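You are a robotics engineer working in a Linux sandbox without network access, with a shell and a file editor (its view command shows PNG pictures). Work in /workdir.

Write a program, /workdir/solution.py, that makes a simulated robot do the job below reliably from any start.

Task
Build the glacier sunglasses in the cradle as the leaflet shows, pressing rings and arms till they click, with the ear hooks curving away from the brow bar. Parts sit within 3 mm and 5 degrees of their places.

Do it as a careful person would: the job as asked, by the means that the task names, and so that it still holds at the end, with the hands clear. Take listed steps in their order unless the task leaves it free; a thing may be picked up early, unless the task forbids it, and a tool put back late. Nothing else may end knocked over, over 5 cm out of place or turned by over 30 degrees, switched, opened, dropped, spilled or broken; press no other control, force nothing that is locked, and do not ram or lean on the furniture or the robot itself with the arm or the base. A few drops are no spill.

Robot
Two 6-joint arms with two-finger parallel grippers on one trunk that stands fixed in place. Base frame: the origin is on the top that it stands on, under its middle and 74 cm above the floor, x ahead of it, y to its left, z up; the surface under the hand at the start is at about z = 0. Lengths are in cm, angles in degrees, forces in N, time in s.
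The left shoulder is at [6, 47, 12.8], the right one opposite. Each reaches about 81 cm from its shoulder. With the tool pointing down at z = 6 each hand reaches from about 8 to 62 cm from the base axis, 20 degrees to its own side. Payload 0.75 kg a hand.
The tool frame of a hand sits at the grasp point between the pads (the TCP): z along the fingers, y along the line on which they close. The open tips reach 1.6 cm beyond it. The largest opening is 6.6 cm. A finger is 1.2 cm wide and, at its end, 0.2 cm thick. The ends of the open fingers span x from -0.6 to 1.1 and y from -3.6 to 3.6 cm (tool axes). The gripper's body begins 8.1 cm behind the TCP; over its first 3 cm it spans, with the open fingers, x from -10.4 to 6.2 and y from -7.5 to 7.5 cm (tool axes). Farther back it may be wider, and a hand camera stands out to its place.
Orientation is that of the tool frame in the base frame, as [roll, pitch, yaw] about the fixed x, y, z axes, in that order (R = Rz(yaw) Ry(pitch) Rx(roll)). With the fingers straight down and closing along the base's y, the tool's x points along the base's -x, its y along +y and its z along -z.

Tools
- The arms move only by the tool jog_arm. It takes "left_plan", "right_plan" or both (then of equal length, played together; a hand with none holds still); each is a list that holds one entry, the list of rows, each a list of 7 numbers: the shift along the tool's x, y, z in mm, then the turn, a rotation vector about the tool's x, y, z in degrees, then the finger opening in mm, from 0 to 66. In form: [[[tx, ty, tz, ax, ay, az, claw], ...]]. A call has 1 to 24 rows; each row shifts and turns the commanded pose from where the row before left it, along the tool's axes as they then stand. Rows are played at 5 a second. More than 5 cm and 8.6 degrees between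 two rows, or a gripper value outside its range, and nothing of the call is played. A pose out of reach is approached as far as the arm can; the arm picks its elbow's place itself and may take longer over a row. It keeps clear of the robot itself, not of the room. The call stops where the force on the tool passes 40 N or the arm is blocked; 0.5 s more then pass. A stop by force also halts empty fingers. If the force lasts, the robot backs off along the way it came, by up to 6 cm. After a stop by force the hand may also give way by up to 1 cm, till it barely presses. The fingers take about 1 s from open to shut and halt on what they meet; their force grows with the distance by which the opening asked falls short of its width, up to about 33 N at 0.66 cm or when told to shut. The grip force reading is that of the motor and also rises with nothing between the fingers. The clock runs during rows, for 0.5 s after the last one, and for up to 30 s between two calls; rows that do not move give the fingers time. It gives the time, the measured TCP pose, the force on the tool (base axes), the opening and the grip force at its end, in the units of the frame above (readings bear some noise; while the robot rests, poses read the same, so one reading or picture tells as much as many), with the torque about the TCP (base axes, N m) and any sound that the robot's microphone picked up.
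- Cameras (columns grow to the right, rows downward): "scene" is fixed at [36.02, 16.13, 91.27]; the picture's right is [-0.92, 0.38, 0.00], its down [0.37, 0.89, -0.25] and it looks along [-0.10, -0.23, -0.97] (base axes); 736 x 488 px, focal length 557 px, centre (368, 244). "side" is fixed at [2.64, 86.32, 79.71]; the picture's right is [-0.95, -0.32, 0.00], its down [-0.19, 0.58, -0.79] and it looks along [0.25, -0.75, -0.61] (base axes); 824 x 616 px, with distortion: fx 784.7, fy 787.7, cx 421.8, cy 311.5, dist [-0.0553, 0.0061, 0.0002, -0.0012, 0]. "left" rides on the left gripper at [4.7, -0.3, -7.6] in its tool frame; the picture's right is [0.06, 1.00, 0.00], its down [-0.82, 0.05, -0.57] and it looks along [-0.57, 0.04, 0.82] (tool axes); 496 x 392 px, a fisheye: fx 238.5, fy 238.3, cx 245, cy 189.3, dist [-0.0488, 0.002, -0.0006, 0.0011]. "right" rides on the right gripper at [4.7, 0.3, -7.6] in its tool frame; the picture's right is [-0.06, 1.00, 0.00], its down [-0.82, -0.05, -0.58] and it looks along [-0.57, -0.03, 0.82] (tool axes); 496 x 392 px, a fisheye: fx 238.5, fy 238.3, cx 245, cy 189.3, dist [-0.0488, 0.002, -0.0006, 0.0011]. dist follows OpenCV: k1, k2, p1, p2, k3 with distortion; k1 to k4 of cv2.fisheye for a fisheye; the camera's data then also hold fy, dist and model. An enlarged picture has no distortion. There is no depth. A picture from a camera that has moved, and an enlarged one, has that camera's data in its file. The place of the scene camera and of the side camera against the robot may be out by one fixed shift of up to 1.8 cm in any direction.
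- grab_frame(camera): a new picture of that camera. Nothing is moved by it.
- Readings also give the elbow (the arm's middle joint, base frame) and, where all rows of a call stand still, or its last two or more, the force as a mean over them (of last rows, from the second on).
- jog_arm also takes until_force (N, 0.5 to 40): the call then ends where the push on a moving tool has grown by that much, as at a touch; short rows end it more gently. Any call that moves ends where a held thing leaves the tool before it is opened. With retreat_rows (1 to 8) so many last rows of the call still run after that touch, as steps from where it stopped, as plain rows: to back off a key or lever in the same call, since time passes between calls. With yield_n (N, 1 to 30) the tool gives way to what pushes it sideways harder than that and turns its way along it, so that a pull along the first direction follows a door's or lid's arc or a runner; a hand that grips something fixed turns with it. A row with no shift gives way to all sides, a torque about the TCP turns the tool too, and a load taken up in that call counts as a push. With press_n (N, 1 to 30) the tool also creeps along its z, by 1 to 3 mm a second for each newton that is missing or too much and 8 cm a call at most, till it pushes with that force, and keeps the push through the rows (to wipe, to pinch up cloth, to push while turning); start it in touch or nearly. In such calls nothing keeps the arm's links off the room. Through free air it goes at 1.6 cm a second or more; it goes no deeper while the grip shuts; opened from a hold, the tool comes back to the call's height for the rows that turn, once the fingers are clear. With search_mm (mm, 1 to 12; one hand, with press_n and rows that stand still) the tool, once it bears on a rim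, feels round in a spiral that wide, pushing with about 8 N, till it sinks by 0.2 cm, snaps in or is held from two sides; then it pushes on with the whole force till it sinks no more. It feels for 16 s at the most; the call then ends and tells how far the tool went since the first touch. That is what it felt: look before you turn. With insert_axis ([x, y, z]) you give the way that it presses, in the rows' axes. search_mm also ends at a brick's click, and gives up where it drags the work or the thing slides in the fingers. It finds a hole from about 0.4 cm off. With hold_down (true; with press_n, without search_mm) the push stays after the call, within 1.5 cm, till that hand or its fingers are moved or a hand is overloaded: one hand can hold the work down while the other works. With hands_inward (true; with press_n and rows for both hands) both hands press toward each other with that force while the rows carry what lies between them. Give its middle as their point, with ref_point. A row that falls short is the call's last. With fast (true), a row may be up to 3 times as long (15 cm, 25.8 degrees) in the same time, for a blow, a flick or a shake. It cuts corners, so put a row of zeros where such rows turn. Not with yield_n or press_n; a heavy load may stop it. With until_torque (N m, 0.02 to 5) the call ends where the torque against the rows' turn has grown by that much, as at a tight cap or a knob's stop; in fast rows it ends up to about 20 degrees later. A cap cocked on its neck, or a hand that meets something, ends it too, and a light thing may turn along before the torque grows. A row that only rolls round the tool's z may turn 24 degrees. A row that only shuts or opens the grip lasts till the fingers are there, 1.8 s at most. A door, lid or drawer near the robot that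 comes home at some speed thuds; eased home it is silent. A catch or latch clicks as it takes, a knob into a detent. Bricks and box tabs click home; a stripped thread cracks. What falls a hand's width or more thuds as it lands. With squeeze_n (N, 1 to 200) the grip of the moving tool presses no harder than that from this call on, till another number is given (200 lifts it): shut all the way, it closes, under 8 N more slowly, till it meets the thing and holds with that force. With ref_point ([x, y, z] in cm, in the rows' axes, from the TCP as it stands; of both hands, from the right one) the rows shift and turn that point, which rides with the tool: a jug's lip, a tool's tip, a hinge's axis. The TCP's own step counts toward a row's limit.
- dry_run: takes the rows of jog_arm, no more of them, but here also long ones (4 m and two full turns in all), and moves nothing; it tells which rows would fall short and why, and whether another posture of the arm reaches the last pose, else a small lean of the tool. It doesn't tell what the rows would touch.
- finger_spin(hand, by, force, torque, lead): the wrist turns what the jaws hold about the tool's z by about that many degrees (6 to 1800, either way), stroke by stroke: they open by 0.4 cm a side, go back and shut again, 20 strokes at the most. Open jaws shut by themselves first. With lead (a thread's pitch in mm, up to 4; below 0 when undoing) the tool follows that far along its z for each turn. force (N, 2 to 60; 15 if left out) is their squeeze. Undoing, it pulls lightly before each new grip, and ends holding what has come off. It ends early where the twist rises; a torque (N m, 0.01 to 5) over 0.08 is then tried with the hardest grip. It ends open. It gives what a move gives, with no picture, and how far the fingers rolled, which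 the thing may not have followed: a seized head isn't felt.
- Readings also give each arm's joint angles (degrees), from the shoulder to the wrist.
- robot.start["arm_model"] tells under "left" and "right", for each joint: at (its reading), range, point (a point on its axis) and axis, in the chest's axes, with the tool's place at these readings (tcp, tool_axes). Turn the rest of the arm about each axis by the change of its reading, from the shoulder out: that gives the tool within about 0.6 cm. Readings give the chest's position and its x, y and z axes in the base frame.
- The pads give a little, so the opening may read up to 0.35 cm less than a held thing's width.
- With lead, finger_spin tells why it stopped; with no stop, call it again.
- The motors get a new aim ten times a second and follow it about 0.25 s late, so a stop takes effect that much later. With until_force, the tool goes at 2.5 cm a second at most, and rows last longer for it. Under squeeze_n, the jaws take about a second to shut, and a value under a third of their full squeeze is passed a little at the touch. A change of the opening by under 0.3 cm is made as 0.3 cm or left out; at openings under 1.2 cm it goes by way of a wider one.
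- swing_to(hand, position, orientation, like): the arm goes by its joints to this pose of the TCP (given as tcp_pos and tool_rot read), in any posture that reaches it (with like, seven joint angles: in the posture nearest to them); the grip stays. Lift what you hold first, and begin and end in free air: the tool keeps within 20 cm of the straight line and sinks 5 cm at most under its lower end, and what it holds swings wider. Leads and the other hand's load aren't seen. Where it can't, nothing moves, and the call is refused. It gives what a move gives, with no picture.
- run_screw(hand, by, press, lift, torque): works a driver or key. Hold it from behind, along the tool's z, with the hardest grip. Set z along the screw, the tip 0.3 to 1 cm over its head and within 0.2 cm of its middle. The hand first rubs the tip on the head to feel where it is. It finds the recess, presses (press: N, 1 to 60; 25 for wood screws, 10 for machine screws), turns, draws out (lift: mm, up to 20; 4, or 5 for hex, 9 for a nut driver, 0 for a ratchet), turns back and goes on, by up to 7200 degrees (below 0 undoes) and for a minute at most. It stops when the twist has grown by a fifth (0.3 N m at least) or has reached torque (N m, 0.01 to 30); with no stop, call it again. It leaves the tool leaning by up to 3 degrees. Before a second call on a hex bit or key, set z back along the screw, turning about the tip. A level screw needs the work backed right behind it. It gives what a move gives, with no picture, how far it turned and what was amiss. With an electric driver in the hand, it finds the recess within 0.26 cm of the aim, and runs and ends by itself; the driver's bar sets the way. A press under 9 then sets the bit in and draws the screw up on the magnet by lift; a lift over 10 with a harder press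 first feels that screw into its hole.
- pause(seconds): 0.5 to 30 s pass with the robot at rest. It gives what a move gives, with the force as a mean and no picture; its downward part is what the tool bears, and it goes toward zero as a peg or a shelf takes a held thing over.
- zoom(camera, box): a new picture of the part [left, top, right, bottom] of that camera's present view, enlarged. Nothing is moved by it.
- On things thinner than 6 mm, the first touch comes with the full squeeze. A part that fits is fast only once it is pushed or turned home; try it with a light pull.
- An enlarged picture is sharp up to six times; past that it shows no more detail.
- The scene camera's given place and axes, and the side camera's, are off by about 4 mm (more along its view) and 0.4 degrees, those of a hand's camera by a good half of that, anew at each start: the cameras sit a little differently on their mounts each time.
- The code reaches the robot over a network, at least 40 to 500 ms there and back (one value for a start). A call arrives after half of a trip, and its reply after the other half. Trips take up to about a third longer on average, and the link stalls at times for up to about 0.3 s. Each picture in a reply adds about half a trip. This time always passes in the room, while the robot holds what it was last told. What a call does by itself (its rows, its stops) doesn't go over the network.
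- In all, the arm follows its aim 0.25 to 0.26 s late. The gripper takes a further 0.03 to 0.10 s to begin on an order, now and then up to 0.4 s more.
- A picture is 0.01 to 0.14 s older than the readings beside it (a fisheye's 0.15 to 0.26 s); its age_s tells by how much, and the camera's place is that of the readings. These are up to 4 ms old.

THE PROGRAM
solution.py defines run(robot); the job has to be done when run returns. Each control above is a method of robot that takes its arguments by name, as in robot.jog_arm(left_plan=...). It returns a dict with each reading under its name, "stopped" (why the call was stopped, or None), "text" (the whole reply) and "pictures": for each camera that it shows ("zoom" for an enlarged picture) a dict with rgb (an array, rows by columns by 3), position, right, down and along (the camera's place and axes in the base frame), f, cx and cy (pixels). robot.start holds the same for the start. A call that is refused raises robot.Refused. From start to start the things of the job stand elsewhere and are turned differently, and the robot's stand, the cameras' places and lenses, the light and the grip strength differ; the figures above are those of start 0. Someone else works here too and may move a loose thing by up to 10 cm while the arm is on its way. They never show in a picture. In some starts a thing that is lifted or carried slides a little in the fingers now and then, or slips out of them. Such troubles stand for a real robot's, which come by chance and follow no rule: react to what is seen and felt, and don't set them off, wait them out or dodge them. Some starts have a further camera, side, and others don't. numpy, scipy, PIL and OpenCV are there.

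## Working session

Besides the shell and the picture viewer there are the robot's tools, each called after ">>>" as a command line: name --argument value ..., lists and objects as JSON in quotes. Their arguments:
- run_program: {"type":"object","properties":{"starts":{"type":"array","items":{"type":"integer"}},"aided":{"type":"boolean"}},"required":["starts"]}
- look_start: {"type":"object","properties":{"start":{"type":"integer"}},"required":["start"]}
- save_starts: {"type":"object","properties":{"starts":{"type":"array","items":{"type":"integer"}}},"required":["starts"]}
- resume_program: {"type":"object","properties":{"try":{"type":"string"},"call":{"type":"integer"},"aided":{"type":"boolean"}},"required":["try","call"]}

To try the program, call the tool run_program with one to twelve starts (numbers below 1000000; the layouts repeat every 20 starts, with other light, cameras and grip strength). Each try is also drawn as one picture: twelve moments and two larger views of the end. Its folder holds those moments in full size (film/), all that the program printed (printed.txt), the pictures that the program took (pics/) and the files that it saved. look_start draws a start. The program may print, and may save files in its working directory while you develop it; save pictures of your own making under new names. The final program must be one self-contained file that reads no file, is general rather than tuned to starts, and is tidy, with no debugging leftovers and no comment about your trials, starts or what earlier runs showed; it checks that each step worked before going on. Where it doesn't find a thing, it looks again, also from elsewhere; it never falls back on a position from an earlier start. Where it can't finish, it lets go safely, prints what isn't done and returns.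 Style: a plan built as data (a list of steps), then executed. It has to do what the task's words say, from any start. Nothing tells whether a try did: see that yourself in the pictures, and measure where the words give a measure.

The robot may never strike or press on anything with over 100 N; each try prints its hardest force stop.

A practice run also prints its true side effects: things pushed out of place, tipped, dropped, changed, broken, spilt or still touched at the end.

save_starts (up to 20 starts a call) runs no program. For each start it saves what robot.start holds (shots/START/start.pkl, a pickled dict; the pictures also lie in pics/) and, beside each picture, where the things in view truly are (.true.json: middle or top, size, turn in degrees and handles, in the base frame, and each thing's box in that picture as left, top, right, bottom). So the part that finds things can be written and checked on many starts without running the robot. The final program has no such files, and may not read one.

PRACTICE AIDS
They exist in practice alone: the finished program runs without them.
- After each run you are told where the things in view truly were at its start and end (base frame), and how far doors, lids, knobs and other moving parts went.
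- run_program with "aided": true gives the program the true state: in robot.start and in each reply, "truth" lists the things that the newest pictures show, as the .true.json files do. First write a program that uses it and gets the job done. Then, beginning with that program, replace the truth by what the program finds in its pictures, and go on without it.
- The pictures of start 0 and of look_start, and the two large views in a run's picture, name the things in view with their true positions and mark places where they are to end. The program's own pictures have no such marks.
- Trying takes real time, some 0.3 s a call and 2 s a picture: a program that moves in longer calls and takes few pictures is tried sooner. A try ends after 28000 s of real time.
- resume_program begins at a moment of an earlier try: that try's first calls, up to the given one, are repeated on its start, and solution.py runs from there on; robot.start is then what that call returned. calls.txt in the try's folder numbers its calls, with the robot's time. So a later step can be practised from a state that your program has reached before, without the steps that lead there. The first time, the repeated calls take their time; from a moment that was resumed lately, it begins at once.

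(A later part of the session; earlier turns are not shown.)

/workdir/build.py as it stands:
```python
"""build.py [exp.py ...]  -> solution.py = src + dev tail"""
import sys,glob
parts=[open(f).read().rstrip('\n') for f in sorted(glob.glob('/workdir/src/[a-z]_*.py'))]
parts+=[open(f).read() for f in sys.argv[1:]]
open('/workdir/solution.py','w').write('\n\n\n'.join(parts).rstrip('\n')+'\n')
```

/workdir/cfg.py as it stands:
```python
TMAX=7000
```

```bash
cd /workdir && grep -v "look@\|=advance" runs/032_start8668/dev.txt | cut -c1-190 | head -120
```

```text
 =calibrate@33 [ 4.25 -0.36 -7.75]
 =calibrate@44 [ 4.39  0.26 -7.68]
search@46 shield missed 0
examine@53 shield [  9.23 -12.28   2.16]
    refit shield [0.02 -0.05 -0.03 | -0.0 0.5 -18.5] 87 0.95 1.0s TRUE 9.1 -12.4 2.1 yaw -19 tilt 0 ERR 0.2 0.1 0.0
 =examine@70 True [9.25 -12.33 0.63 | -0.0 0.5 -18.5] TRUE 9.1 -12.4 2.1 yaw -19 tilt 0 ERR 0.2 0.1 0.0
search@70 shield missed 0
examine@77 shield [12.4  -2.85  2.11]
    refit shield [0.03 -0.03 0.05 | 0.4 -0.2 -97.9] 62 0.78 1.2s TRUE 12.3 -3.0 2.1 yaw 262 tilt 0 ERR 0.1 0.1 0.1
 =examine@95 True [12.43 -2.89 0.66 | 0.4 -0.2 -97.9] TRUE 12.3 -3.0 2.1 yaw 262 tilt 0 ERR 0.1 0.1 0.1
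search@95 frame missed 0
examine@95 frame [-0.   -0.    3.24]
    refit frame [0.46 -0.11 0.27 | 2.1 -3.1 -5.5] 185 0.65 8.1s TRUE 0.3 -0.2 3.5 yaw -6 tilt 3 ERR 0.1 0.1 0.0
    refit frame [0.00 0.00 0.00 | 0.0 0.0 0.0] 185 0.65 10.8s TRUE 0.3 -0.2 3.5 yaw -6 tilt 3 ERR 0.1 0.1 0.0
    refit frame [0.00 0.00 0.00 | 0.0 0.0 0.0] 185 0.65 11.8s TRUE 0.3 -0.2 3.5 yaw -6 tilt 3 ERR 0.1 0.1 0.0
 =examine@109 True [0.46 -0.11 2.91 | 2.1 -3.1 -5.5] TRUE 0.3 -0.2 3.5 yaw -6 tilt 3 ERR 0.1 0.1 0.0
    refit cradle [0.09 0.09 0.00 | 0.0 -0.0 0.3] 265 0.92 1.3s 
#### frame @109 t=1181
 =first_leg@109 frame 1.4 left w5.5/0 goal
grip@111 frame [0.46 -0.11 2.91 | 2.1 -3.1 -5.5]
 =behold@116 frame [0.35 -0.24 2.95 | 1.7 -1.8 -5.7] TRUE 0.3 -0.2 3.5 yaw -6 tilt 3 ERR 0.1 0.0 0.0
 =behold@131 frame [0.35 -0.22 2.97 | 1.8 -1.7 -5.7] TRUE 0.3 -0.2 3.5 yaw -6 tilt 3 ERR 0.1 0.1 0.1
 =grip@139 [-0.04 0.02 0.06 | -0.5 -0.4 -0.1] F7 w5.41 c0
 =behold@147 frame [0.01 0.03 -0.05 | 0.5 -0.1 0.7] TRUE 0.4 -0.3 5.0 yaw -7 tilt 3 ERR 0.1 0.0 0.1
 =behold@151 frame [0.01 0.03 -0.05 | 0.4 -0.0 0.7] TRUE 0.2 0.0 5.7 yaw 0 tilt 2 ERR 0.1 0.0 0.0
 =behold@169 frame [0.02 0.02 -0.12 | -0.7 0.7 0.6] TRUE 0.0 0.1 5.2 yaw 0 tilt 1 ERR -0.0 0.0 0.1
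    refit frame [0.00 0.00 0.00 | -0.0 0.0 0.0] 458 0.70 14.7s TRUE 0.0 0.1 5.2 yaw 0 tilt 1 ERR -0.0 0.0 0.1
    refit cradle [0.01 0.00 0.00 | 0.0 0.0 -0.1] 395 0.95 2.2s 
 =behold@186 frame [0.02 0.02 -0.12 | -0.6 1.3 0.6] TRUE 0.0 0.1 4.1 yaw 0 tilt 1 ERR 0.0 0.0 0.1
 =behold@194 frame [0.02 0.02 -0.13 | -0.7 1.5 0.6] TRUE 0.0 0.0 4.1 yaw -1 tilt 0 ERR 0.1 0.1 0.1
 =line_up@194 2 [0.01 0.00 0.99 | 0.4 -0.1 -0.3]
 =ease [0.14 -0.12 2.84 | -0.2 -0.5 -0.9] F6 w5.41 c0
let_go@202 left F6 w5.41 c0
 =behold@215 frame [0.02 -0.10 2.66 | 0.1 -0.7 -0.8] TRUE 0.0 -0.1 3.2 yaw -1 tilt 0 ERR 0.1 0.1 0.1
    refit frame [-0.00 0.00 0.00 | 0.0 0.0 -0.0] 360 0.75 8.0s TRUE 0.0 -0.1 3.2 yaw -1 tilt 0 ERR 0.1 0.1 0.1
 =gauge@215 frame [0.01 -0.10 2.67 | 0.1 -0.6 -0.8] TRUE 0.0 -0.1 3.2 yaw -1 tilt 0 ERR 0.1 0.1 0.1
DONE frame [0.01 -0.10 2.64 | 0.0 -0.0 -0.8] TRUE 0.0 -0.1 3.2 yaw -1 tilt 0 ERR 0.1 0.1 0.0
#### left arm @215 t=1372
 =first_leg@215 arm 0.3 left w0.4/15 goal
 =first_leg@215 arm 1.3 right w0.4/40 goal
 =first_leg@215 arm 0.3 left w0.4/15 goal
grip@217 arm [9.68 3.01 0.61 | -0.0 0.2 -0.1]
 =behold@224 arm [9.67 3.02 0.63 | -0.1 0.4 -0.2] TRUE 9.7 2.9 6.4 yaw 0 tilt 0 ERR 0.0 0.1 -0.0
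 =behold@243 arm [9.69 3.00 0.65 | -0.2 0.1 -1.4] TRUE 9.7 2.9 6.4 yaw 0 tilt 0 ERR -0.0 0.1 0.0
 =grip@271 [-0.20 -0.00 0.14 | 0.0 -0.4 0.0] F4 w0.32 c0
 =behold@282 arm [0.25 -0.00 -0.20 | -0.1 -1.5 0.1] TRUE 9.7 2.9 9.8 yaw -2 tilt 0 ERR -0.1 0.1 0.1
 =behold@286 arm [0.28 -0.00 -0.24 | -0.1 -2.1 0.1] TRUE 1.4 6.7 11.7 yaw -1 tilt 2 ERR -0.2 0.1 0.1
 =behold@305 arm [0.20 0.00 -0.18 | -0.1 -0.8 0.3] TRUE 1.2 6.9 10.9 yaw -1 tilt 2 ERR -0.0 0.1 0.0
    refit arm [-0.02 0.00 -0.01 | -0.0 0.6 0.1] 111 0.87 0.8s TRUE 1.2 6.9 10.9 yaw -1 tilt 2 ERR 0.0 0.1 0.0
 =behold@337 arm [0.17 0.00 -0.16 | -0.1 -0.1 0.2] TRUE 1.0 6.9 9.9 yaw -1 tilt 0 ERR 0.1 0.0 0.0
 =behold@357 arm [0.17 0.00 -0.15 | -0.1 0.0 0.2] TRUE 1.0 7.0 9.9 yaw -1 tilt 0 ERR 0.0 0.0 0.0
 =line_up@357 2 [0.01 -0.01 1.09 | -0.2 0.0 0.1]
 =ease [1.18 6.96 3.02 | -0.4 -0.7 -1.0] F3 w0.32 c1
 =press@366 True F3 w0.32 c1 peak 15
let_go@366 left F3 w0.32 c1
 =behold@379 arm [0.80 7.05 0.41 | -0.2 -0.1 0.0] TRUE 1.1 6.9 8.8 yaw -1 tilt 0 ERR 0.0 0.1 -0.0
    refit arm [0.00 -0.00 -0.00 | -0.0 -0.0 0.0] 148 0.91 0.7s TRUE 1.1 6.9 8.8 yaw -1 tilt 0 ERR 0.0 0.1 -0.0
 =gauge@379 arm [0.80 7.05 0.40 | -0.2 -0.1 0.0] TRUE 1.1 6.9 8.8 yaw -1 tilt 0 ERR 0.0 0.1 -0.0
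DONE left arm [0.80 7.05 0.40 | -0.2 -0.1 0.0] TRUE 1.1 6.9 8.8 yaw -1 tilt 0 ERR 0.0 0.1 -0.0
#### right arm @379 t=1630
 =first_leg@379 arm 0.3 right w0.4/15 goal
grip@382 arm [9.74 -2.96 0.63 | 0.2 -0.2 0.5]
 =behold@388 arm [9.74 -3.03 0.63 | -0.2 -0.2 0.6] TRUE 9.6 -3.1 6.4 yaw 0 tilt 0 ERR 0.1 0.1 -0.0
 =behold@409 arm [9.73 -3.00 0.64 | -0.1 -0.4 2.5] TRUE 9.6 -3.1 6.4 yaw 0 tilt 0 ERR 0.1 0.1 -0.0
 =grip@415 [0.01 -0.00 0.09 | 0.0 0.2 -0.0] F2 w0.32 c1
 =behold@426 arm [0.06 0.00 -0.17 | -0.0 -1.1 -0.1] TRUE 9.8 -3.0 9.8 yaw 2 tilt 0 ERR -0.1 0.0 0.1
 =behold@430 arm [0.08 0.00 -0.23 | -0.0 -2.1 -0.1] TRUE 1.0 -7.2 11.7 yaw -2 tilt 2 ERR -0.1 0.0 0.2
 =behold@451 arm [0.00 -0.00 -0.11 | -0.1 -0.6 -0.3] TRUE 0.9 -7.1 10.9 yaw -2 tilt 2 ERR 0.1 0.0 0.0
    refit arm [-0.01 -0.00 -0.01 | 0.0 0.3 0.1] 104 0.79 0.9s TRUE 0.9 -7.1 10.9 yaw -2 tilt 2 ERR 0.1 0.0 0.0
 =behold@478 arm [-0.02 -0.01 -0.08 | -0.2 -0.3 -0.4] TRUE 0.7 -7.2 9.8 yaw -2 tilt 0 ERR 0.1 0.0 0.1
 =line_up@478 2 [-0.03 -0.01 1.07 | -0.1 -0.0 0.4]
 =ease [0.93 -7.07 3.03 | 0.4 -0.5 -1.0] F3 w0.32 c2
 =press@487 True F3 w0.32 c2 peak 12
let_go@487 right F3 w0.32 c2
 =behold@501 arm [0.80 -7.05 0.42 | 0.1 -0.1 0.0] TRUE 0.8 -7.1 8.8 yaw -2 tilt 0 ERR 0.1 0.0 0.0
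    refit arm [0.00 -0.00 0.01 | -0.0 -0.0 0.0] 154 0.93 0.9s TRUE 0.8 -7.1 8.8 yaw -2 tilt 0 ERR 0.1 0.0 0.0
 =gauge@501 arm [0.80 -7.05 0.43 | 0.1 -0.1 0.0] TRUE 0.8 -7.1 8.8 yaw -2 tilt 0 ERR 0.1 0.0 0.0
DONE right arm [0.80 -7.05 0.43 | 0.1 -0.1 0.0] TRUE 0.8 -7.1 8.8 yaw -2 tilt 0 ERR 0.1 0.0 0.0
#### left shield @501 t=1807
```

```bash
cd /workdir && python build.py tail_dev.py tail_log.py cfg.py && python -c "import solution" && cp -r src src_033
```

```text
(no output)
```

>>> run_program --starts '[200,221,242,263,287,308,331,353,378,399,414,436]'

```text
start 200: the program ran to its end; ended at 2836 s after 1637 calls; force stops 0; side effects: none; picture: runs/033_start200/film.png
truly, at the start (base frame, cm): glacier frame middle [41.5, 16.2, 2.1], turned -90.0 degrees; dark lens middle [31.0, 21.2, 1.9], turned -90.0 degrees; side shield middle [40.8, -8.0, 2.1], turned -126.0 degrees; ear hook middle [41.1, -20.3, 3.7], turned -90.0 degrees; dark lens middle [31.0, 12.2, 1.9], turned -90.0 degrees; side shield middle [38.8, -12.8, 2.1], turned 121.0 degrees; ear hook middle [41.1, -24.8, 3.7], turned -90.0 degrees; lens ring middle [31.0, -13.8, 1.9], turned -90.0 degrees; temple arm middle [42.7, 2.8, 6.4], turned -90.0 degrees; lens ring middle [31.0, -22.8, 1.9], turned -90.0 degrees; temple arm middle [42.7, -3.2, 6.4], turned -90.0 degrees; frame cradle middle [33.0, -0.3, 1.9], turned -90.0 degrees; small parts board middle [35.5, -0.3, 1.7], turned -90.0 degrees; glacier sunglasses leaflet middle [59.2, 1.2, 13.3], turned -93.0 degrees; orange cloth middle [35.7, -57.7, 2.0], its own corners [[30.0, -52.7, 0.1], [26.6, -59.2, 0.8], [45.3, -60.8, 0.1], [40.5, -48.5, 0.1]], 23% lying open
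truly, at the end (base frame, cm): glacier frame middle [32.8, -0.3, 3.2], turned -90.0 degrees; dark lens middle [32.8, -3.9, 2.9], turned -94.0 degrees; side shield middle [33.6, -7.3, 5.3], turned -90.0 degrees; ear hook middle [32.7, -7.3, 14.8], turned -90.0 degrees; dark lens middle [32.8, 3.3, 2.9], turned -93.0 degrees; side shield middle [33.6, 6.8, 5.3], turned 91.0 degrees; ear hook middle [32.6, 6.7, 14.8], turned -89.0 degrees; lens ring middle [32.8, 3.3, 3.3], turned -91.0 degrees; temple arm middle [33.6, 6.8, 8.8], turned -89.0 degrees; lens ring middle [32.8, -3.9, 3.3], turned -90.0 degrees; temple arm middle [33.6, -7.3, 8.8], turned -90.0 degrees; frame cradle middle [32.7, -0.4, 1.9], turned -91.0 degrees; orange cloth middle [35.7, -57.7, 2.0], its own corners [[30.0, -52.7, 0.1], [26.6, -59.2, 0.8], [45.3, -60.8, 0.1], [40.5, -48.5, 0.1]], 23% lying open; purple t-shirt middle [38.2, 58.3, 4.8], its own corners (two of the hem, then the upper outer ends) [[37.4, 67.7, 0.8], [40.1, 57.3, 0.6], [25.3, 66.4, 1.6], [44.2, 65.3, 0.5]], the middle of its top edge [35.0, 47.3, 0.9], 12% lying open; small parts board middle [35.1, -0.6, 1.7], turned -91.0 degrees; laundry tray middle [36.0, 57.5, 2.5], turned -180.0 degrees
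left lens: the lens is not in its place
left ring: the ring does not go straight down
The sunglasses are built.

start 221: the program ran to its end; ended at 3946 s after 2105 calls; force stops 0; side effects: none; picture: runs/033_start221/film.png
truly, at the start (base frame, cm): glacier frame middle [39.2, 21.7, 2.2], turned -34.0 degrees; dark lens middle [31.0, 26.2, 1.9], turned -90.0 degrees; side shield middle [41.9, 3.8, 2.1], turned 92.0 degrees; ear hook middle [41.1, -15.3, 3.7], turned -90.0 degrees; dark lens middle [31.0, 17.2, 1.9], turned -90.0 degrees; side shield middle [41.5, -10.3, 2.1], turned -90.0 degrees; ear hook middle [41.1, -19.8, 3.7], turned -90.0 degrees; lens ring middle [31.0, -8.8, 1.9], turned -90.0 degrees; temple arm middle [42.7, 7.8, 6.4], turned -90.0 degrees; lens ring middle [31.0, -17.8, 1.9], turned -90.0 degrees; temple arm middle [42.7, 1.8, 6.4], turned -90.0 degrees; frame cradle middle [33.0, 4.7, 1.9], turned -90.0 degrees; small parts board middle [35.5, 4.7, 1.7], turned -90.0 degrees; glacier sunglasses leaflet middle [59.6, 9.5, 13.3], turned -91.0 degrees
truly, at the end (base frame, cm): glacier frame middle [33.1, 4.7, 3.2], turned -88.0 degrees; dark lens middle [32.9, 8.2, 2.9], turned -154.0 degrees; side shield middle [33.6, 11.7, 5.3], turned 92.0 degrees; ear hook middle [33.1, -2.4, 14.8], turned -89.0 degrees; dark lens middle [33.2, 1.1, 2.9], turned -83.0 degrees; side shield middle [34.0, -2.4, 5.3], turned -88.0 degrees; ear hook middle [32.7, 11.8, 14.9], turned -88.0 degrees; lens ring middle [33.0, 8.3, 3.3], turned -84.0 degrees; temple arm middle [33.6, 11.7, 8.8], turned -88.0 degrees; lens ring middle [33.2, 1.1, 3.3], turned -90.0 degrees; temple arm middle [34.1, -2.4, 8.8], turned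 -90.0 degrees; frame cradle middle [33.0, 4.6, 1.9], turned -90.0 degrees; orange cloth middle [35.7, -52.7, 2.0], its own corners [[30.0, -47.7, 0.1], [26.6, -54.2, 0.8], [45.3, -55.8, 0.1], [40.5, -43.5, 0.1]], 23% lying open; purple t-shirt middle [38.2, 63.3, 4.8], its own corners (two of the hem, then the upper outer ends) [[37.4, 72.7, 0.8], [40.1, 62.3, 0.6], [25.3, 71.4, 1.6], [44.2, 70.3, 0.5]], the middle of its top edge [35.0, 52.3, 0.9], 12% lying open; small parts board middle [35.4, 4.7, 1.7], turned -90.0 degrees; laundry tray middle [36.0, 62.5, 2.5], turned -180.0 degrees
right lens: the lens is not in its place
left ring: the ring does not go straight down
The sunglasses are built.

start 242: the program ran to its end; ended at 3909 s after 2189 calls; force stops 0; side effects: none; picture: runs/033_start242/film.png
truly, at the start (base frame, cm): glacier frame middle [38.9, 17.2, 2.1], turned -29.0 degrees; dark lens middle [31.0, 21.2, 2.0], turned -90.0 degrees; side shield middle [39.9, -10.0, 2.1], turned 12.0 degrees; ear hook middle [41.1, -20.3, 3.7], turned -90.0 degrees; dark lens middle [31.0, 12.2, 1.9], turned -90.0 degrees; side shield middle [41.5, -15.3, 2.1], turned -90.0 degrees; ear hook middle [41.1, -24.8, 3.7], turned -90.0 degrees; lens ring middle [31.0, -13.8, 1.9], turned -90.0 degrees; temple arm middle [42.7, 2.8, 6.4], turned -90.0 degrees; lens ring middle [31.0, -22.8, 1.9], turned -90.0 degrees; temple arm middle [42.7, -3.2, 6.4], turned -90.0 degrees; frame cradle middle [33.0, -0.3, 1.9], turned -90.0 degrees; small parts board middle [35.5, -0.3, 1.7], turned -90.0 degrees; glacier sunglasses leaflet middle [59.0, -2.2, 13.3], turned -90.0 degrees
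truly, at the end (base frame, cm): glacier frame middle [32.5, -0.4, 3.2], turned -91.0 degrees; dark lens middle [32.6, 3.2, 2.9], turned -141.0 degrees; side shield middle [33.2, -7.4, 5.3], turned -92.0 degrees; ear hook middle [32.2, -7.4, 14.8], turned -92.0 degrees; dark lens middle [32.5, -4.0, 2.9], turned -95.0 degrees; side shield middle [33.4, 6.6, 5.3], turned -91.0 degrees; ear hook middle [32.5, 6.6, 14.8], turned -91.0 degrees; lens ring middle [32.4, -4.0, 3.3], turned -92.0 degrees; temple arm middle [33.5, 6.7, 8.8], turned -91.0 degrees; lens ring middle [32.6, 3.2, 3.3], turned -91.0 degrees; temple arm middle [33.2, -7.4, 8.8], turned -92.0 degrees; frame cradle middle [32.5, -0.5, 1.9], turned -91.0 degrees; orange cloth middle [35.7, -57.7, 2.0], its own corners [[30.0, -52.7, 0.1], [26.6, -59.2, 0.8], [45.3, -60.8, 0.1], [40.5, -48.5, 0.1]], 23% lying open; purple t-shirt middle [38.2, 58.3, 4.8], its own corners (two of the hem, then the upper outer ends) [[37.4, 67.7, 0.8], [40.1, 57.3, 0.6], [25.3, 66.4, 1.6], [44.2, 65.3, 0.5]], the middle of its top edge [35.0, 47.3, 0.9], 12% lying open; small parts board middle [35.0, -0.5, 1.7], turned -91.0 degrees; laundry tray middle [36.0, 57.5, 2.5], turned -180.0 degrees
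left lens: the frame slipped out of the right hand
The sunglasses are built.

start 263: the program ran to its end; ended at 2381 s after 1586 calls; force stops 0; side effects: none; picture: runs/033_start263/film.png
truly, at the start (base frame, cm): glacier frame middle [38.8, 26.2, 2.0], turned 91.0 degrees; dark lens middle [31.0, 26.2, 1.9], turned -90.0 degrees; side shield middle [47.6, 11.3, 0.5], turned -39.0 degrees; ear hook middle [41.1, -15.3, 3.7], turned -90.0 degrees; dark lens middle [31.0, 17.2, 1.9], turned -90.0 degrees; side shield middle [44.7, -2.8, 2.1], turned -26.0 degrees; ear hook middle [41.1, -19.8, 3.7], turned -90.0 degrees; lens ring middle [31.0, -8.8, 1.9], turned -90.0 degrees; temple arm middle [42.7, 7.8, 6.4], turned -90.0 degrees; lens ring middle [31.0, -17.8, 1.9], turned -90.0 degrees; temple arm middle [42.7, 1.8, 6.4], turned -90.0 degrees; frame cradle middle [33.0, 4.7, 1.9], turned -90.0 degrees; small parts board middle [35.5, 4.7, 1.7], turned -90.0 degrees; glacier sunglasses leaflet middle [59.4, 7.7, 13.3], turned -91.0 degrees
truly, at the end (base frame, cm): glacier frame middle [32.9, 4.6, 3.2], turned -88.0 degrees; dark lens middle [33.0, 1.1, 2.9], turned -88.0 degrees; side shield middle [33.9, -2.4, 5.3], turned 91.0 degrees; ear hook middle [32.9, -2.5, 14.8], turned -88.0 degrees; dark lens middle [32.7, 8.2, 2.9], turned -88.0 degrees; side shield middle [33.5, 11.7, 5.3], turned -88.0 degrees; ear hook middle [32.5, 11.6, 14.8], turned -88.0 degrees; lens ring middle [32.8, 8.2, 3.3], turned -83.0 degrees; temple arm middle [33.5, 11.7, 8.8], turned -88.0 degrees; lens ring middle [33.0, 1.0, 3.3], turned -81.0 degrees; temple arm middle [33.9, -2.4, 8.8], turned -88.0 degrees; frame cradle middle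 [32.9, 4.6, 1.9], turned -90.0 degrees; orange cloth middle [35.7, -52.7, 2.0], its own corners [[30.0, -47.7, 0.1], [26.6, -54.2, 0.8], [45.3, -55.8, 0.1], [40.5, -43.5, 0.1]], 23% lying open; purple t-shirt middle [38.2, 63.3, 4.8], its own corners (two of the hem, then the upper outer ends) [[37.4, 72.7, 0.8], [40.1, 62.3, 0.6], [25.3, 71.4, 1.6], [44.2, 70.3, 0.5]], the middle of its top edge [35.0, 52.3, 0.9], 12% lying open; small parts board middle [35.3, 4.6, 1.7], turned -90.0 degrees; laundry tray middle [36.0, 62.5, 2.5], turned -180.0 degrees
The sunglasses are built.

start 287: the program ran to its end; ended at 2232 s after 1554 calls; force stops 0; side effects: none; picture: runs/033_start287/film.png
truly, at the start (base frame, cm): glacier frame middle [38.5, 18.7, 2.1], turned -56.0 degrees; dark lens middle [31.0, 21.2, 1.9], turned -90.0 degrees; side shield middle [47.5, -12.5, 0.6], turned 60.0 degrees; ear hook middle [41.1, -20.3, 3.7], turned -90.0 degrees; dark lens middle [31.0, 12.2, 1.9], turned -90.0 degrees; side shield middle [43.6, 5.5, 2.1], turned -105.0 degrees; ear hook middle [41.1, -24.8, 3.7], turned -90.0 degrees; lens ring middle [31.0, -13.8, 1.9], turned -90.0 degrees; temple arm middle [42.7, 2.8, 6.4], turned -90.0 degrees; lens ring middle [31.0, -22.8, 1.9], turned -90.0 degrees; temple arm middle [42.7, -3.2, 6.4], turned -90.0 degrees; frame cradle middle [33.0, -0.3, 1.9], turned -90.0 degrees; small parts board middle [35.5, -0.3, 1.7], turned -90.0 degrees; glacier sunglasses leaflet middle [59.5, -0.9, 13.3], turned -92.0 degrees
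truly, at the end (base frame, cm): glacier frame middle [32.7, -0.3, 3.2], turned -90.0 degrees; dark lens middle [32.7, -3.9, 2.9], turned -98.0 degrees; side shield middle [33.5, -7.3, 5.3], turned 89.0 degrees; ear hook middle [32.5, -7.4, 14.8], turned -91.0 degrees; dark lens middle [32.7, 3.3, 2.9], turned -92.0 degrees; side shield middle [33.5, 6.7, 5.3], turned -89.0 degrees; ear hook middle [32.5, 6.8, 14.8], turned -89.0 degrees; lens ring middle [32.7, 3.3, 3.3], turned -91.0 degrees; temple arm middle [33.5, 6.7, 8.8], turned -89.0 degrees; lens ring middle [32.7, -3.9, 3.3], turned -90.0 degrees; temple arm middle [33.5, -7.4, 8.8], turned -91.0 degrees; frame cradle middle [32.7, -0.4, 1.9], turned -91.0 degrees; purple t-shirt middle [38.3, 58.3, 4.8], its own corners (two of the hem, then the upper outer ends) [[37.4, 67.7, 0.8], [40.1, 57.3, 0.6], [25.3, 66.4, 1.6], [44.2, 65.2, 0.5]], the middle of its top edge [35.0, 47.3, 0.9], 12% lying open; orange cloth middle [35.6, -57.7, 2.0], its own corners [[30.0, -52.7, 0.1], [26.5, -59.2, 0.8], [45.3, -60.9, 0.1], [40.4, -48.5, 0.1]], 23% lying open; small parts board middle [35.1, -0.4, 1.7], turned -90.0 degrees; laundry tray middle [36.0, 57.5, 2.5], turned 180.0 degrees
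left hook: the hook is not in its place
The sunglasses are built.

start 308: the program ran to its end; ended at 2084 s after 1437 calls; force stops 0; side effects: none; picture: runs/033_start308/film.png
truly, at the start (base frame, cm): glacier frame middle [40.5, 20.7, 2.0], turned -105.0 degrees; dark lens middle [31.0, 21.2, 1.9], turned -90.0 degrees; side shield middle [45.4, -3.2, 2.1], turned 172.0 degrees; ear hook middle [41.1, -20.3, 3.7], turned -90.0 degrees; dark lens middle [31.0, 12.2, 1.9], turned -90.0 degrees; side shield middle [42.2, -12.6, 2.1], turned -109.0 degrees; ear hook middle [41.1, -24.8, 3.7], turned -90.0 degrees; lens ring middle [31.0, -13.8, 1.9], turned -90.0 degrees; temple arm middle [42.7, 2.8, 6.4], turned -90.0 degrees; lens ring middle [31.0, -22.8, 1.9], turned -90.0 degrees; temple arm middle [42.7, -3.2, 6.4], turned -90.0 degrees; frame cradle middle [33.0, -0.3, 1.9], turned -90.0 degrees; small parts board middle [35.5, -0.3, 1.7], turned -90.0 degrees; glacier sunglasses leaflet middle [58.9, 4.4, 13.3], turned -90.0 degrees
truly, at the end (base frame, cm): glacier frame middle [32.8, -0.3, 3.2], turned -91.0 degrees; dark lens middle [32.7, -3.9, 2.9], turned -93.0 degrees; side shield middle [33.8, 6.6, 5.3], turned -91.0 degrees; ear hook middle [32.5, -7.3, 14.9], turned -92.0 degrees; dark lens middle [32.9, 3.3, 2.9], turned -92.0 degrees; side shield middle [33.5, -7.4, 5.3], turned -92.0 degrees; ear hook middle [32.8, 6.7, 14.8], turned -91.0 degrees; lens ring middle [32.9, 3.3, 3.3], turned -95.0 degrees; temple arm middle [33.8, 6.7, 8.8], turned -91.0 degrees; lens ring middle [32.7, -3.9, 3.3], turned -91.0 degrees; temple arm middle [33.4, -7.4, 8.8], turned -92.0 degrees; frame cradle middle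 [32.7, -0.3, 1.9], turned -91.0 degrees; orange cloth middle [35.6, -57.7, 2.0], its own corners [[30.0, -52.7, 0.1], [26.5, -59.2, 0.8], [45.3, -60.9, 0.1], [40.4, -48.5, 0.1]], 23% lying open; purple t-shirt middle [38.3, 58.3, 4.8], its own corners (two of the hem, then the upper outer ends) [[37.4, 67.7, 0.8], [40.1, 57.3, 0.6], [25.3, 66.4, 1.6], [44.2, 65.2, 0.5]], the middle of its top edge [35.0, 47.3, 0.9], 12% lying open; small parts board middle [35.1, -0.5, 1.7], turned -91.0 degrees; laundry tray middle [36.0, 57.5, 2.5], turned 180.0 degrees
right arm: the fingers do not come round the arm
The sunglasses are built.

start 331: the program ran to its end; ended at 2575 s after 1758 calls; force stops 0; side effects: none; picture: runs/033_start331/film.png
truly, at the start (base frame, cm): glacier frame middle [42.4, 21.7, 1.9], turned -95.0 degrees; dark lens middle [31.0, 21.2, 1.9], turned -90.0 degrees; side shield middle [41.5, -10.3, 2.1], turned -90.0 degrees; ear hook middle [41.1, -20.3, 3.7], turned -90.0 degrees; dark lens middle [31.0, 12.2, 1.9], turned -90.0 degrees; side shield middle [48.1, -9.4, 0.5], turned -107.0 degrees; ear hook middle [41.1, -24.8, 3.7], turned -90.0 degrees; lens ring middle [31.0, -13.8, 1.9], turned -90.0 degrees; temple arm middle [42.7, 2.8, 6.4], turned -90.0 degrees; lens ring middle [31.0, -22.8, 1.9], turned -90.0 degrees; temple arm middle [42.7, -3.2, 6.4], turned -90.0 degrees; frame cradle middle [33.0, -0.3, 1.9], turned -90.0 degrees; small parts board middle [35.5, -0.3, 1.7], turned -90.0 degrees; glacier sunglasses leaflet middle [59.4, -1.7, 13.3], turned -89.0 degrees
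truly, at the end (base frame, cm): glacier frame middle [32.7, -0.4, 3.2], turned -89.0 degrees; dark lens middle [32.8, -4.0, 2.9], turned -91.0 degrees; side shield middle [33.4, 6.6, 5.3], turned -88.0 degrees; ear hook middle [32.7, -7.5, 14.9], turned -90.0 degrees; dark lens middle [32.7, 3.2, 2.9], turned -90.0 degrees; side shield middle [33.7, -7.4, 5.3], turned 90.0 degrees; ear hook middle [32.5, 6.7, 14.8], turned -90.0 degrees; lens ring middle [32.7, 3.2, 3.3], turned -90.0 degrees; temple arm middle [33.5, 6.6, 8.8], turned -90.0 degrees; lens ring middle [32.8, -4.0, 3.3], turned -88.0 degrees; temple arm middle [33.6, -7.5, 8.8], turned -90.0 degrees; frame cradle middle [32.8, -0.4, 1.9], turned -91.0 degrees; orange cloth middle [35.7, -57.7, 2.0], its own corners [[30.0, -52.7, 0.1], [26.6, -59.2, 0.8], [45.3, -60.8, 0.1], [40.5, -48.5, 0.1]], 23% lying open; purple t-shirt middle [38.2, 58.3, 4.8], its own corners (two of the hem, then the upper outer ends) [[37.4, 67.7, 0.8], [40.1, 57.3, 0.6], [25.3, 66.4, 1.6], [44.2, 65.3, 0.5]], the middle of its top edge [35.0, 47.3, 0.9], 12% lying open; small parts board middle [35.1, -0.6, 1.7], turned -91.0 degrees; laundry tray middle [36.0, 57.5, 2.5], turned -180.0 degrees
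left lens: the lens is not in its place
left arm: the fingers do not come round the arm
The sunglasses are built.

start 353: the program ran to its end; ended at 2728 s after 1746 calls; force stops 0; side effects: none; picture: runs/033_start353/film.png
truly, at the start (base frame, cm): glacier frame middle [39.6, 19.1, 2.0], turned -162.0 degrees; dark lens middle [31.0, 21.2, 1.9], turned -90.0 degrees; side shield middle [42.9, -8.6, 2.1], turned -99.0 degrees; ear hook middle [41.1, -20.3, 3.7], turned -90.0 degrees; dark lens middle [31.0, 12.2, 1.9], turned -90.0 degrees; side shield middle [47.5, -15.6, 0.5], turned -97.0 degrees; ear hook middle [41.1, -24.8, 3.7], turned -90.0 degrees; lens ring middle [31.0, -13.8, 1.9], turned -90.0 degrees; temple arm middle [42.7, 2.8, 6.4], turned -90.0 degrees; lens ring middle [31.0, -22.8, 1.9], turned -90.0 degrees; temple arm middle [42.7, -3.2, 6.4], turned -90.0 degrees; frame cradle middle [33.0, -0.3, 1.9], turned -90.0 degrees; small parts board middle [35.5, -0.3, 1.7], turned -90.0 degrees; glacier sunglasses leaflet middle [59.5, 1.1, 13.3], turned -88.0 degrees
truly, at the end (base frame, cm): glacier frame middle [32.6, -0.4, 3.2], turned -90.0 degrees; dark lens middle [32.7, -4.0, 2.9], turned -92.0 degrees; side shield middle [33.4, 6.6, 5.3], turned -89.0 degrees; ear hook middle [32.6, -7.4, 14.9], turned -90.0 degrees; dark lens middle [32.6, 3.2, 2.9], turned -89.0 degrees; side shield middle [33.5, -7.5, 5.3], turned -91.0 degrees; ear hook middle [32.5, 6.6, 14.8], turned -89.0 degrees; lens ring middle [32.6, 3.2, 3.3], turned -90.0 degrees; temple arm middle [33.4, 6.6, 8.8], turned -89.0 degrees; lens ring middle [32.6, -4.0, 3.3], turned -91.0 degrees; temple arm middle [33.5, -7.5, 8.8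], turned -90.0 degrees; orange cloth middle [35.7, -57.7, 2.0], its own corners [[30.0, -52.7, 0.1], [26.6, -59.2, 0.8], [45.3, -60.8, 0.1], [40.5, -48.5, 0.1]], 23% lying open; frame cradle middle [32.7, -0.4, 1.9], turned -90.0 degrees; purple t-shirt middle [38.2, 58.3, 4.8], its own corners (two of the hem, then the upper outer ends) [[37.4, 67.7, 0.8], [40.1, 57.3, 0.6], [25.3, 66.4, 1.6], [44.2, 65.3, 0.5]], the middle of its top edge [35.0, 47.3, 0.9], 12% lying open; small parts board middle [35.1, -0.4, 1.7], turned -90.0 degrees; laundry tray middle [36.0, 57.5, 2.5], turned -180.0 degrees
right shield: the shield is not in its place
The sunglasses are built.

start 378: the program ran to its end; ended at 2939 s after 1860 calls; force stops 0; side effects: none; picture: runs/033_start378/film.png
truly, at the start (base frame, cm): glacier frame middle [41.5, 11.2, 2.1], turned -90.0 degrees; dark lens middle [31.0, 16.2, 1.9], turned -90.0 degrees; side shield middle [47.4, -13.3, 0.6], turned 117.0 degrees; ear hook middle [41.1, -25.3, 3.7], turned -90.0 degrees; dark lens middle [31.0, 7.2, 1.9], turned -90.0 degrees; side shield middle [40.4, -13.0, 2.1], turned -177.0 degrees; ear hook middle [41.1, -29.8, 3.7], turned -90.0 degrees; lens ring middle [31.0, -18.8, 1.9], turned -90.0 degrees; temple arm middle [42.7, -2.2, 6.4], turned -90.0 degrees; lens ring middle [31.0, -27.8, 1.9], turned -90.0 degrees; temple arm middle [42.7, -8.2, 6.4], turned -90.0 degrees; frame cradle middle [33.0, -5.3, 1.9], turned -90.0 degrees; small parts board middle [35.5, -5.3, 1.7], turned -90.0 degrees; glacier sunglasses leaflet middle [59.2, -1.2, 13.3], turned -92.0 degrees
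truly, at the end (base frame, cm): glacier frame middle [32.9, -5.2, 3.2], turned -89.0 degrees; dark lens middle [33.0, -8.7, 2.9], turned -91.0 degrees; side shield middle [33.9, -12.2, 5.3], turned 91.0 degrees; ear hook middle [32.6, 1.8, 14.8], turned -89.0 degrees; dark lens middle [32.9, -1.6, 2.9], turned -89.0 degrees; side shield middle [33.6, 1.9, 5.3], turned 93.0 degrees; ear hook middle [32.9, -12.2, 14.9], turned -89.0 degrees; lens ring middle [33.0, -8.8, 3.3], turned -91.0 degrees; temple arm middle [33.6, 1.9, 8.8], turned -89.0 degrees; lens ring middle [32.9, -1.6, 3.3], turned -89.0 degrees; temple arm middle [33.8, -12.2, 8.8], turned -89.0 degrees; frame cradle middle [32.8, -5.3, 1.9], turned -90.0 degrees; orange cloth middle [35.7, -62.7, 2.0], its own corners [[30.0, -57.7, 0.1], [26.6, -64.2, 0.8], [45.3, -65.8, 0.1], [40.5, -53.5, 0.1]], 23% lying open; purple t-shirt middle [38.2, 53.3, 4.8], its own corners (two of the hem, then the upper outer ends) [[37.4, 62.7, 0.8], [40.1, 52.3, 0.6], [25.3, 61.4, 1.6], [44.2, 60.3, 0.5]], the middle of its top edge [35.0, 42.3, 0.9], 12% lying open; small parts board middle [35.3, -5.4, 1.7], turned -90.0 degrees; laundry tray middle [36.0, 52.5, 2.5], turned -180.0 degrees
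left lens: the lens does not go straight down
The sunglasses are built.

start 399: the program ran to its end; ended at 2257 s after 1513 calls; force stops 0; side effects: none; picture: runs/033_start399/film.png
truly, at the start (base frame, cm): glacier frame middle [38.9, 21.4, 1.9], turned 109.0 degrees; dark lens middle [31.0, 21.2, 1.9], turned -90.0 degrees; side shield middle [47.5, -0.9, 0.5], turned 2.0 degrees; ear hook middle [41.1, -20.3, 3.7], turned -90.0 degrees; dark lens middle [31.0, 12.2, 1.9], turned -90.0 degrees; side shield middle [44.9, 8.7, 2.1], turned 78.0 degrees; ear hook middle [41.1, -24.8, 3.7], turned -90.0 degrees; lens ring middle [31.0, -13.8, 1.9], turned -90.0 degrees; temple arm middle [42.7, 2.8, 6.4], turned -90.0 degrees; lens ring middle [31.0, -22.8, 1.9], turned -90.0 degrees; temple arm middle [42.7, -3.2, 6.4], turned -90.0 degrees; frame cradle middle [33.0, -0.3, 1.9], turned -90.0 degrees; small parts board middle [35.5, -0.3, 1.7], turned -90.0 degrees; glacier sunglasses leaflet middle [59.0, -4.7, 13.3], turned -89.0 degrees
truly, at the end (base frame, cm): glacier frame middle [32.9, -0.2, 3.2], turned -90.0 degrees; dark lens middle [32.9, 3.3, 2.9], turned -92.0 degrees; side shield middle [33.8, -7.2, 5.3], turned -90.0 degrees; ear hook middle [32.8, -7.2, 14.8], turned -90.0 degrees; dark lens middle [32.9, -3.8, 2.9], turned -94.0 degrees; side shield middle [33.7, 6.8, 5.3], turned 91.0 degrees; ear hook middle [32.7, 6.8, 14.8], turned -91.0 degrees; lens ring middle [32.9, 3.4, 3.3], turned -98.0 degrees; temple arm middle [33.7, 6.8, 8.8], turned -89.0 degrees; lens ring middle [32.9, -3.8, 3.3], turned -90.0 degrees; temple arm middle [33.8, -7.3, 8.8], turned -90.0 degrees; frame cradle middle [33.0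, -0.2, 1.9], turned -90.0 degrees; orange cloth middle [35.6, -57.7, 2.0], its own corners [[30.0, -52.7, 0.1], [26.5, -59.2, 0.8], [45.3, -60.9, 0.1], [40.4, -48.5, 0.1]], 23% lying open; purple t-shirt middle [38.3, 58.3, 4.8], its own corners (two of the hem, then the upper outer ends) [[37.4, 67.7, 0.8], [40.1, 57.3, 0.6], [25.3, 66.4, 1.6], [44.2, 65.2, 0.5]], the middle of its top edge [35.0, 47.3, 0.9], 12% lying open; laundry tray middle [36.0, 57.5, 2.5], turned 180.0 degrees; small parts board middle [35.4, -0.3, 1.7], turned -90.0 degrees
The sunglasses are built.

start 414: the program ran to its end; ended at 2473 s after 1653 calls; force stops 0; side effects: none; picture: runs/033_start414/film.png
truly, at the start (base frame, cm): glacier frame middle [41.6, 18.9, 2.1], turned 113.0 degrees; dark lens middle [31.0, 21.2, 1.9], turned -90.0 degrees; side shield middle [41.5, -10.3, 2.1], turned -90.0 degrees; ear hook middle [41.1, -20.3, 3.7], turned -90.0 degrees; dark lens middle [31.0, 12.2, 1.9], turned -90.0 degrees; side shield middle [41.5, -15.3, 2.1], turned -90.0 degrees; ear hook middle [41.1, -24.8, 3.7], turned -90.0 degrees; lens ring middle [31.0, -13.8, 1.9], turned -90.0 degrees; temple arm middle [42.7, 2.8, 6.4], turned -90.0 degrees; lens ring middle [31.0, -22.8, 1.9], turned -90.0 degrees; temple arm middle [42.7, -3.2, 6.4], turned -90.0 degrees; frame cradle middle [33.0, -0.3, 1.9], turned -90.0 degrees; small parts board middle [35.5, -0.3, 1.7], turned -90.0 degrees; glacier sunglasses leaflet middle [59.6, 5.1, 13.3], turned -93.0 degrees
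truly, at the end (base frame, cm): glacier frame middle [32.8, -0.2, 3.2], turned -92.0 degrees; dark lens middle [33.0, 3.3, 2.9], turned -101.0 degrees; side shield middle [33.4, -7.4, 5.3], turned -92.0 degrees; ear hook middle [32.4, -7.3, 14.8], turned -91.0 degrees; dark lens middle [32.7, -3.9, 2.9], turned -96.0 degrees; side shield middle [33.9, 6.8, 5.3], turned -90.0 degrees; ear hook middle [32.9, 6.8, 14.8], turned -91.0 degrees; lens ring middle [32.9, 3.4, 3.3], turned -93.0 degrees; temple arm middle [33.9, 6.8, 8.8], turned -91.0 degrees; lens ring middle [32.7, -3.8, 3.3], turned -94.0 degrees; temple arm middle [33.4, -7.3, 8.8], turned -91.0 degrees; frame cradle middle [32.8, -0.2, 1.9], turned -91.0 degrees; orange cloth middle [35.7, -57.7, 2.0], its own corners [[30.0, -52.7, 0.1], [26.6, -59.2, 0.8], [45.3, -60.8, 0.1], [40.5, -48.5, 0.1]], 23% lying open; purple t-shirt middle [38.2, 58.3, 4.8], its own corners (two of the hem, then the upper outer ends) [[37.4, 67.7, 0.8], [40.1, 57.3, 0.6], [25.3, 66.4, 1.6], [44.2, 65.3, 0.5]], the middle of its top edge [35.0, 47.3, 0.9], 12% lying open; laundry tray middle [36.0, 57.5, 2.5], turned -180.0 degrees; small parts board middle [35.2, -0.3, 1.7], turned -90.0 degrees
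left lens: the lens is not in its place
left hook: the hook is not in its place
The sunglasses are built.

start 436: the program ran to its end; ended at 2703 s after 1571 calls; force stops 0; side effects: none; picture: runs/033_start436/film.png
truly, at the start (base frame, cm): glacier frame middle [40.3, 23.4, 2.1], turned 61.0 degrees; dark lens middle [31.0, 26.2, 1.9], turned -90.0 degrees; side shield middle [45.4, -2.3, 2.1], turned -155.0 degrees; ear hook middle [41.1, -15.3, 3.7], turned -90.0 degrees; dark lens middle [31.0, 17.2, 1.9], turned -90.0 degrees; side shield middle [43.1, -9.6, 2.1], turned 100.0 degrees; ear hook middle [41.1, -19.8, 3.7], turned -90.0 degrees; lens ring middle [31.0, -8.8, 1.9], turned -90.0 degrees; temple arm middle [42.7, 7.8, 6.4], turned -90.0 degrees; lens ring middle [31.0, -17.8, 1.9], turned -90.0 degrees; temple arm middle [42.7, 1.8, 6.4], turned -90.0 degrees; frame cradle middle [33.0, 4.7, 1.9], turned -90.0 degrees; small parts board middle [35.5, 4.7, 1.7], turned -90.0 degrees; glacier sunglasses leaflet middle [59.2, 7.9, 13.3], turned -90.0 degrees
truly, at the end (base frame, cm): glacier frame middle [32.7, 4.6, 3.2], turned -89.0 degrees; dark lens middle [32.7, 1.0, 2.9], turned -82.0 degrees; side shield middle [33.4, 11.6, 5.3], turned -88.0 degrees; ear hook middle [32.7, -2.5, 14.9], turned -89.0 degrees; dark lens middle [32.6, 8.2, 2.9], turned -88.0 degrees; side shield middle [33.7, -2.4, 5.3], turned 90.0 degrees; ear hook middle [32.4, 11.6, 14.8], turned -90.0 degrees; lens ring middle [32.6, 8.2, 3.3], turned -83.0 degrees; temple arm middle [33.4, 11.7, 8.8], turned -88.0 degrees; lens ring middle [32.8, 1.0, 3.3], turned -90.0 degrees; temple arm middle [33.6, -2.4, 8.8], turned -89.0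 degrees; frame cradle middle [32.8, 4.7, 1.9], turned -90.0 degrees; purple t-shirt middle [38.3, 63.3, 4.8], its own corners (two of the hem, then the upper outer ends) [[37.4, 72.7, 0.8], [40.1, 62.3, 0.6], [25.3, 71.4, 1.6], [44.2, 70.2, 0.5]], the middle of its top edge [35.0, 52.3, 0.9], 12% lying open; orange cloth middle [35.6, -52.7, 2.0], its own corners [[30.0, -47.7, 0.1], [26.5, -54.2, 0.8], [45.3, -55.9, 0.1], [40.4, -43.5, 0.1]], 23% lying open; laundry tray middle [36.0, 62.5, 2.5], turned 180.0 degrees; small parts board middle [35.2, 4.7, 1.7], turned -90.0 degrees
right arm: the fingers do not come round the arm
The sunglasses are built.
```

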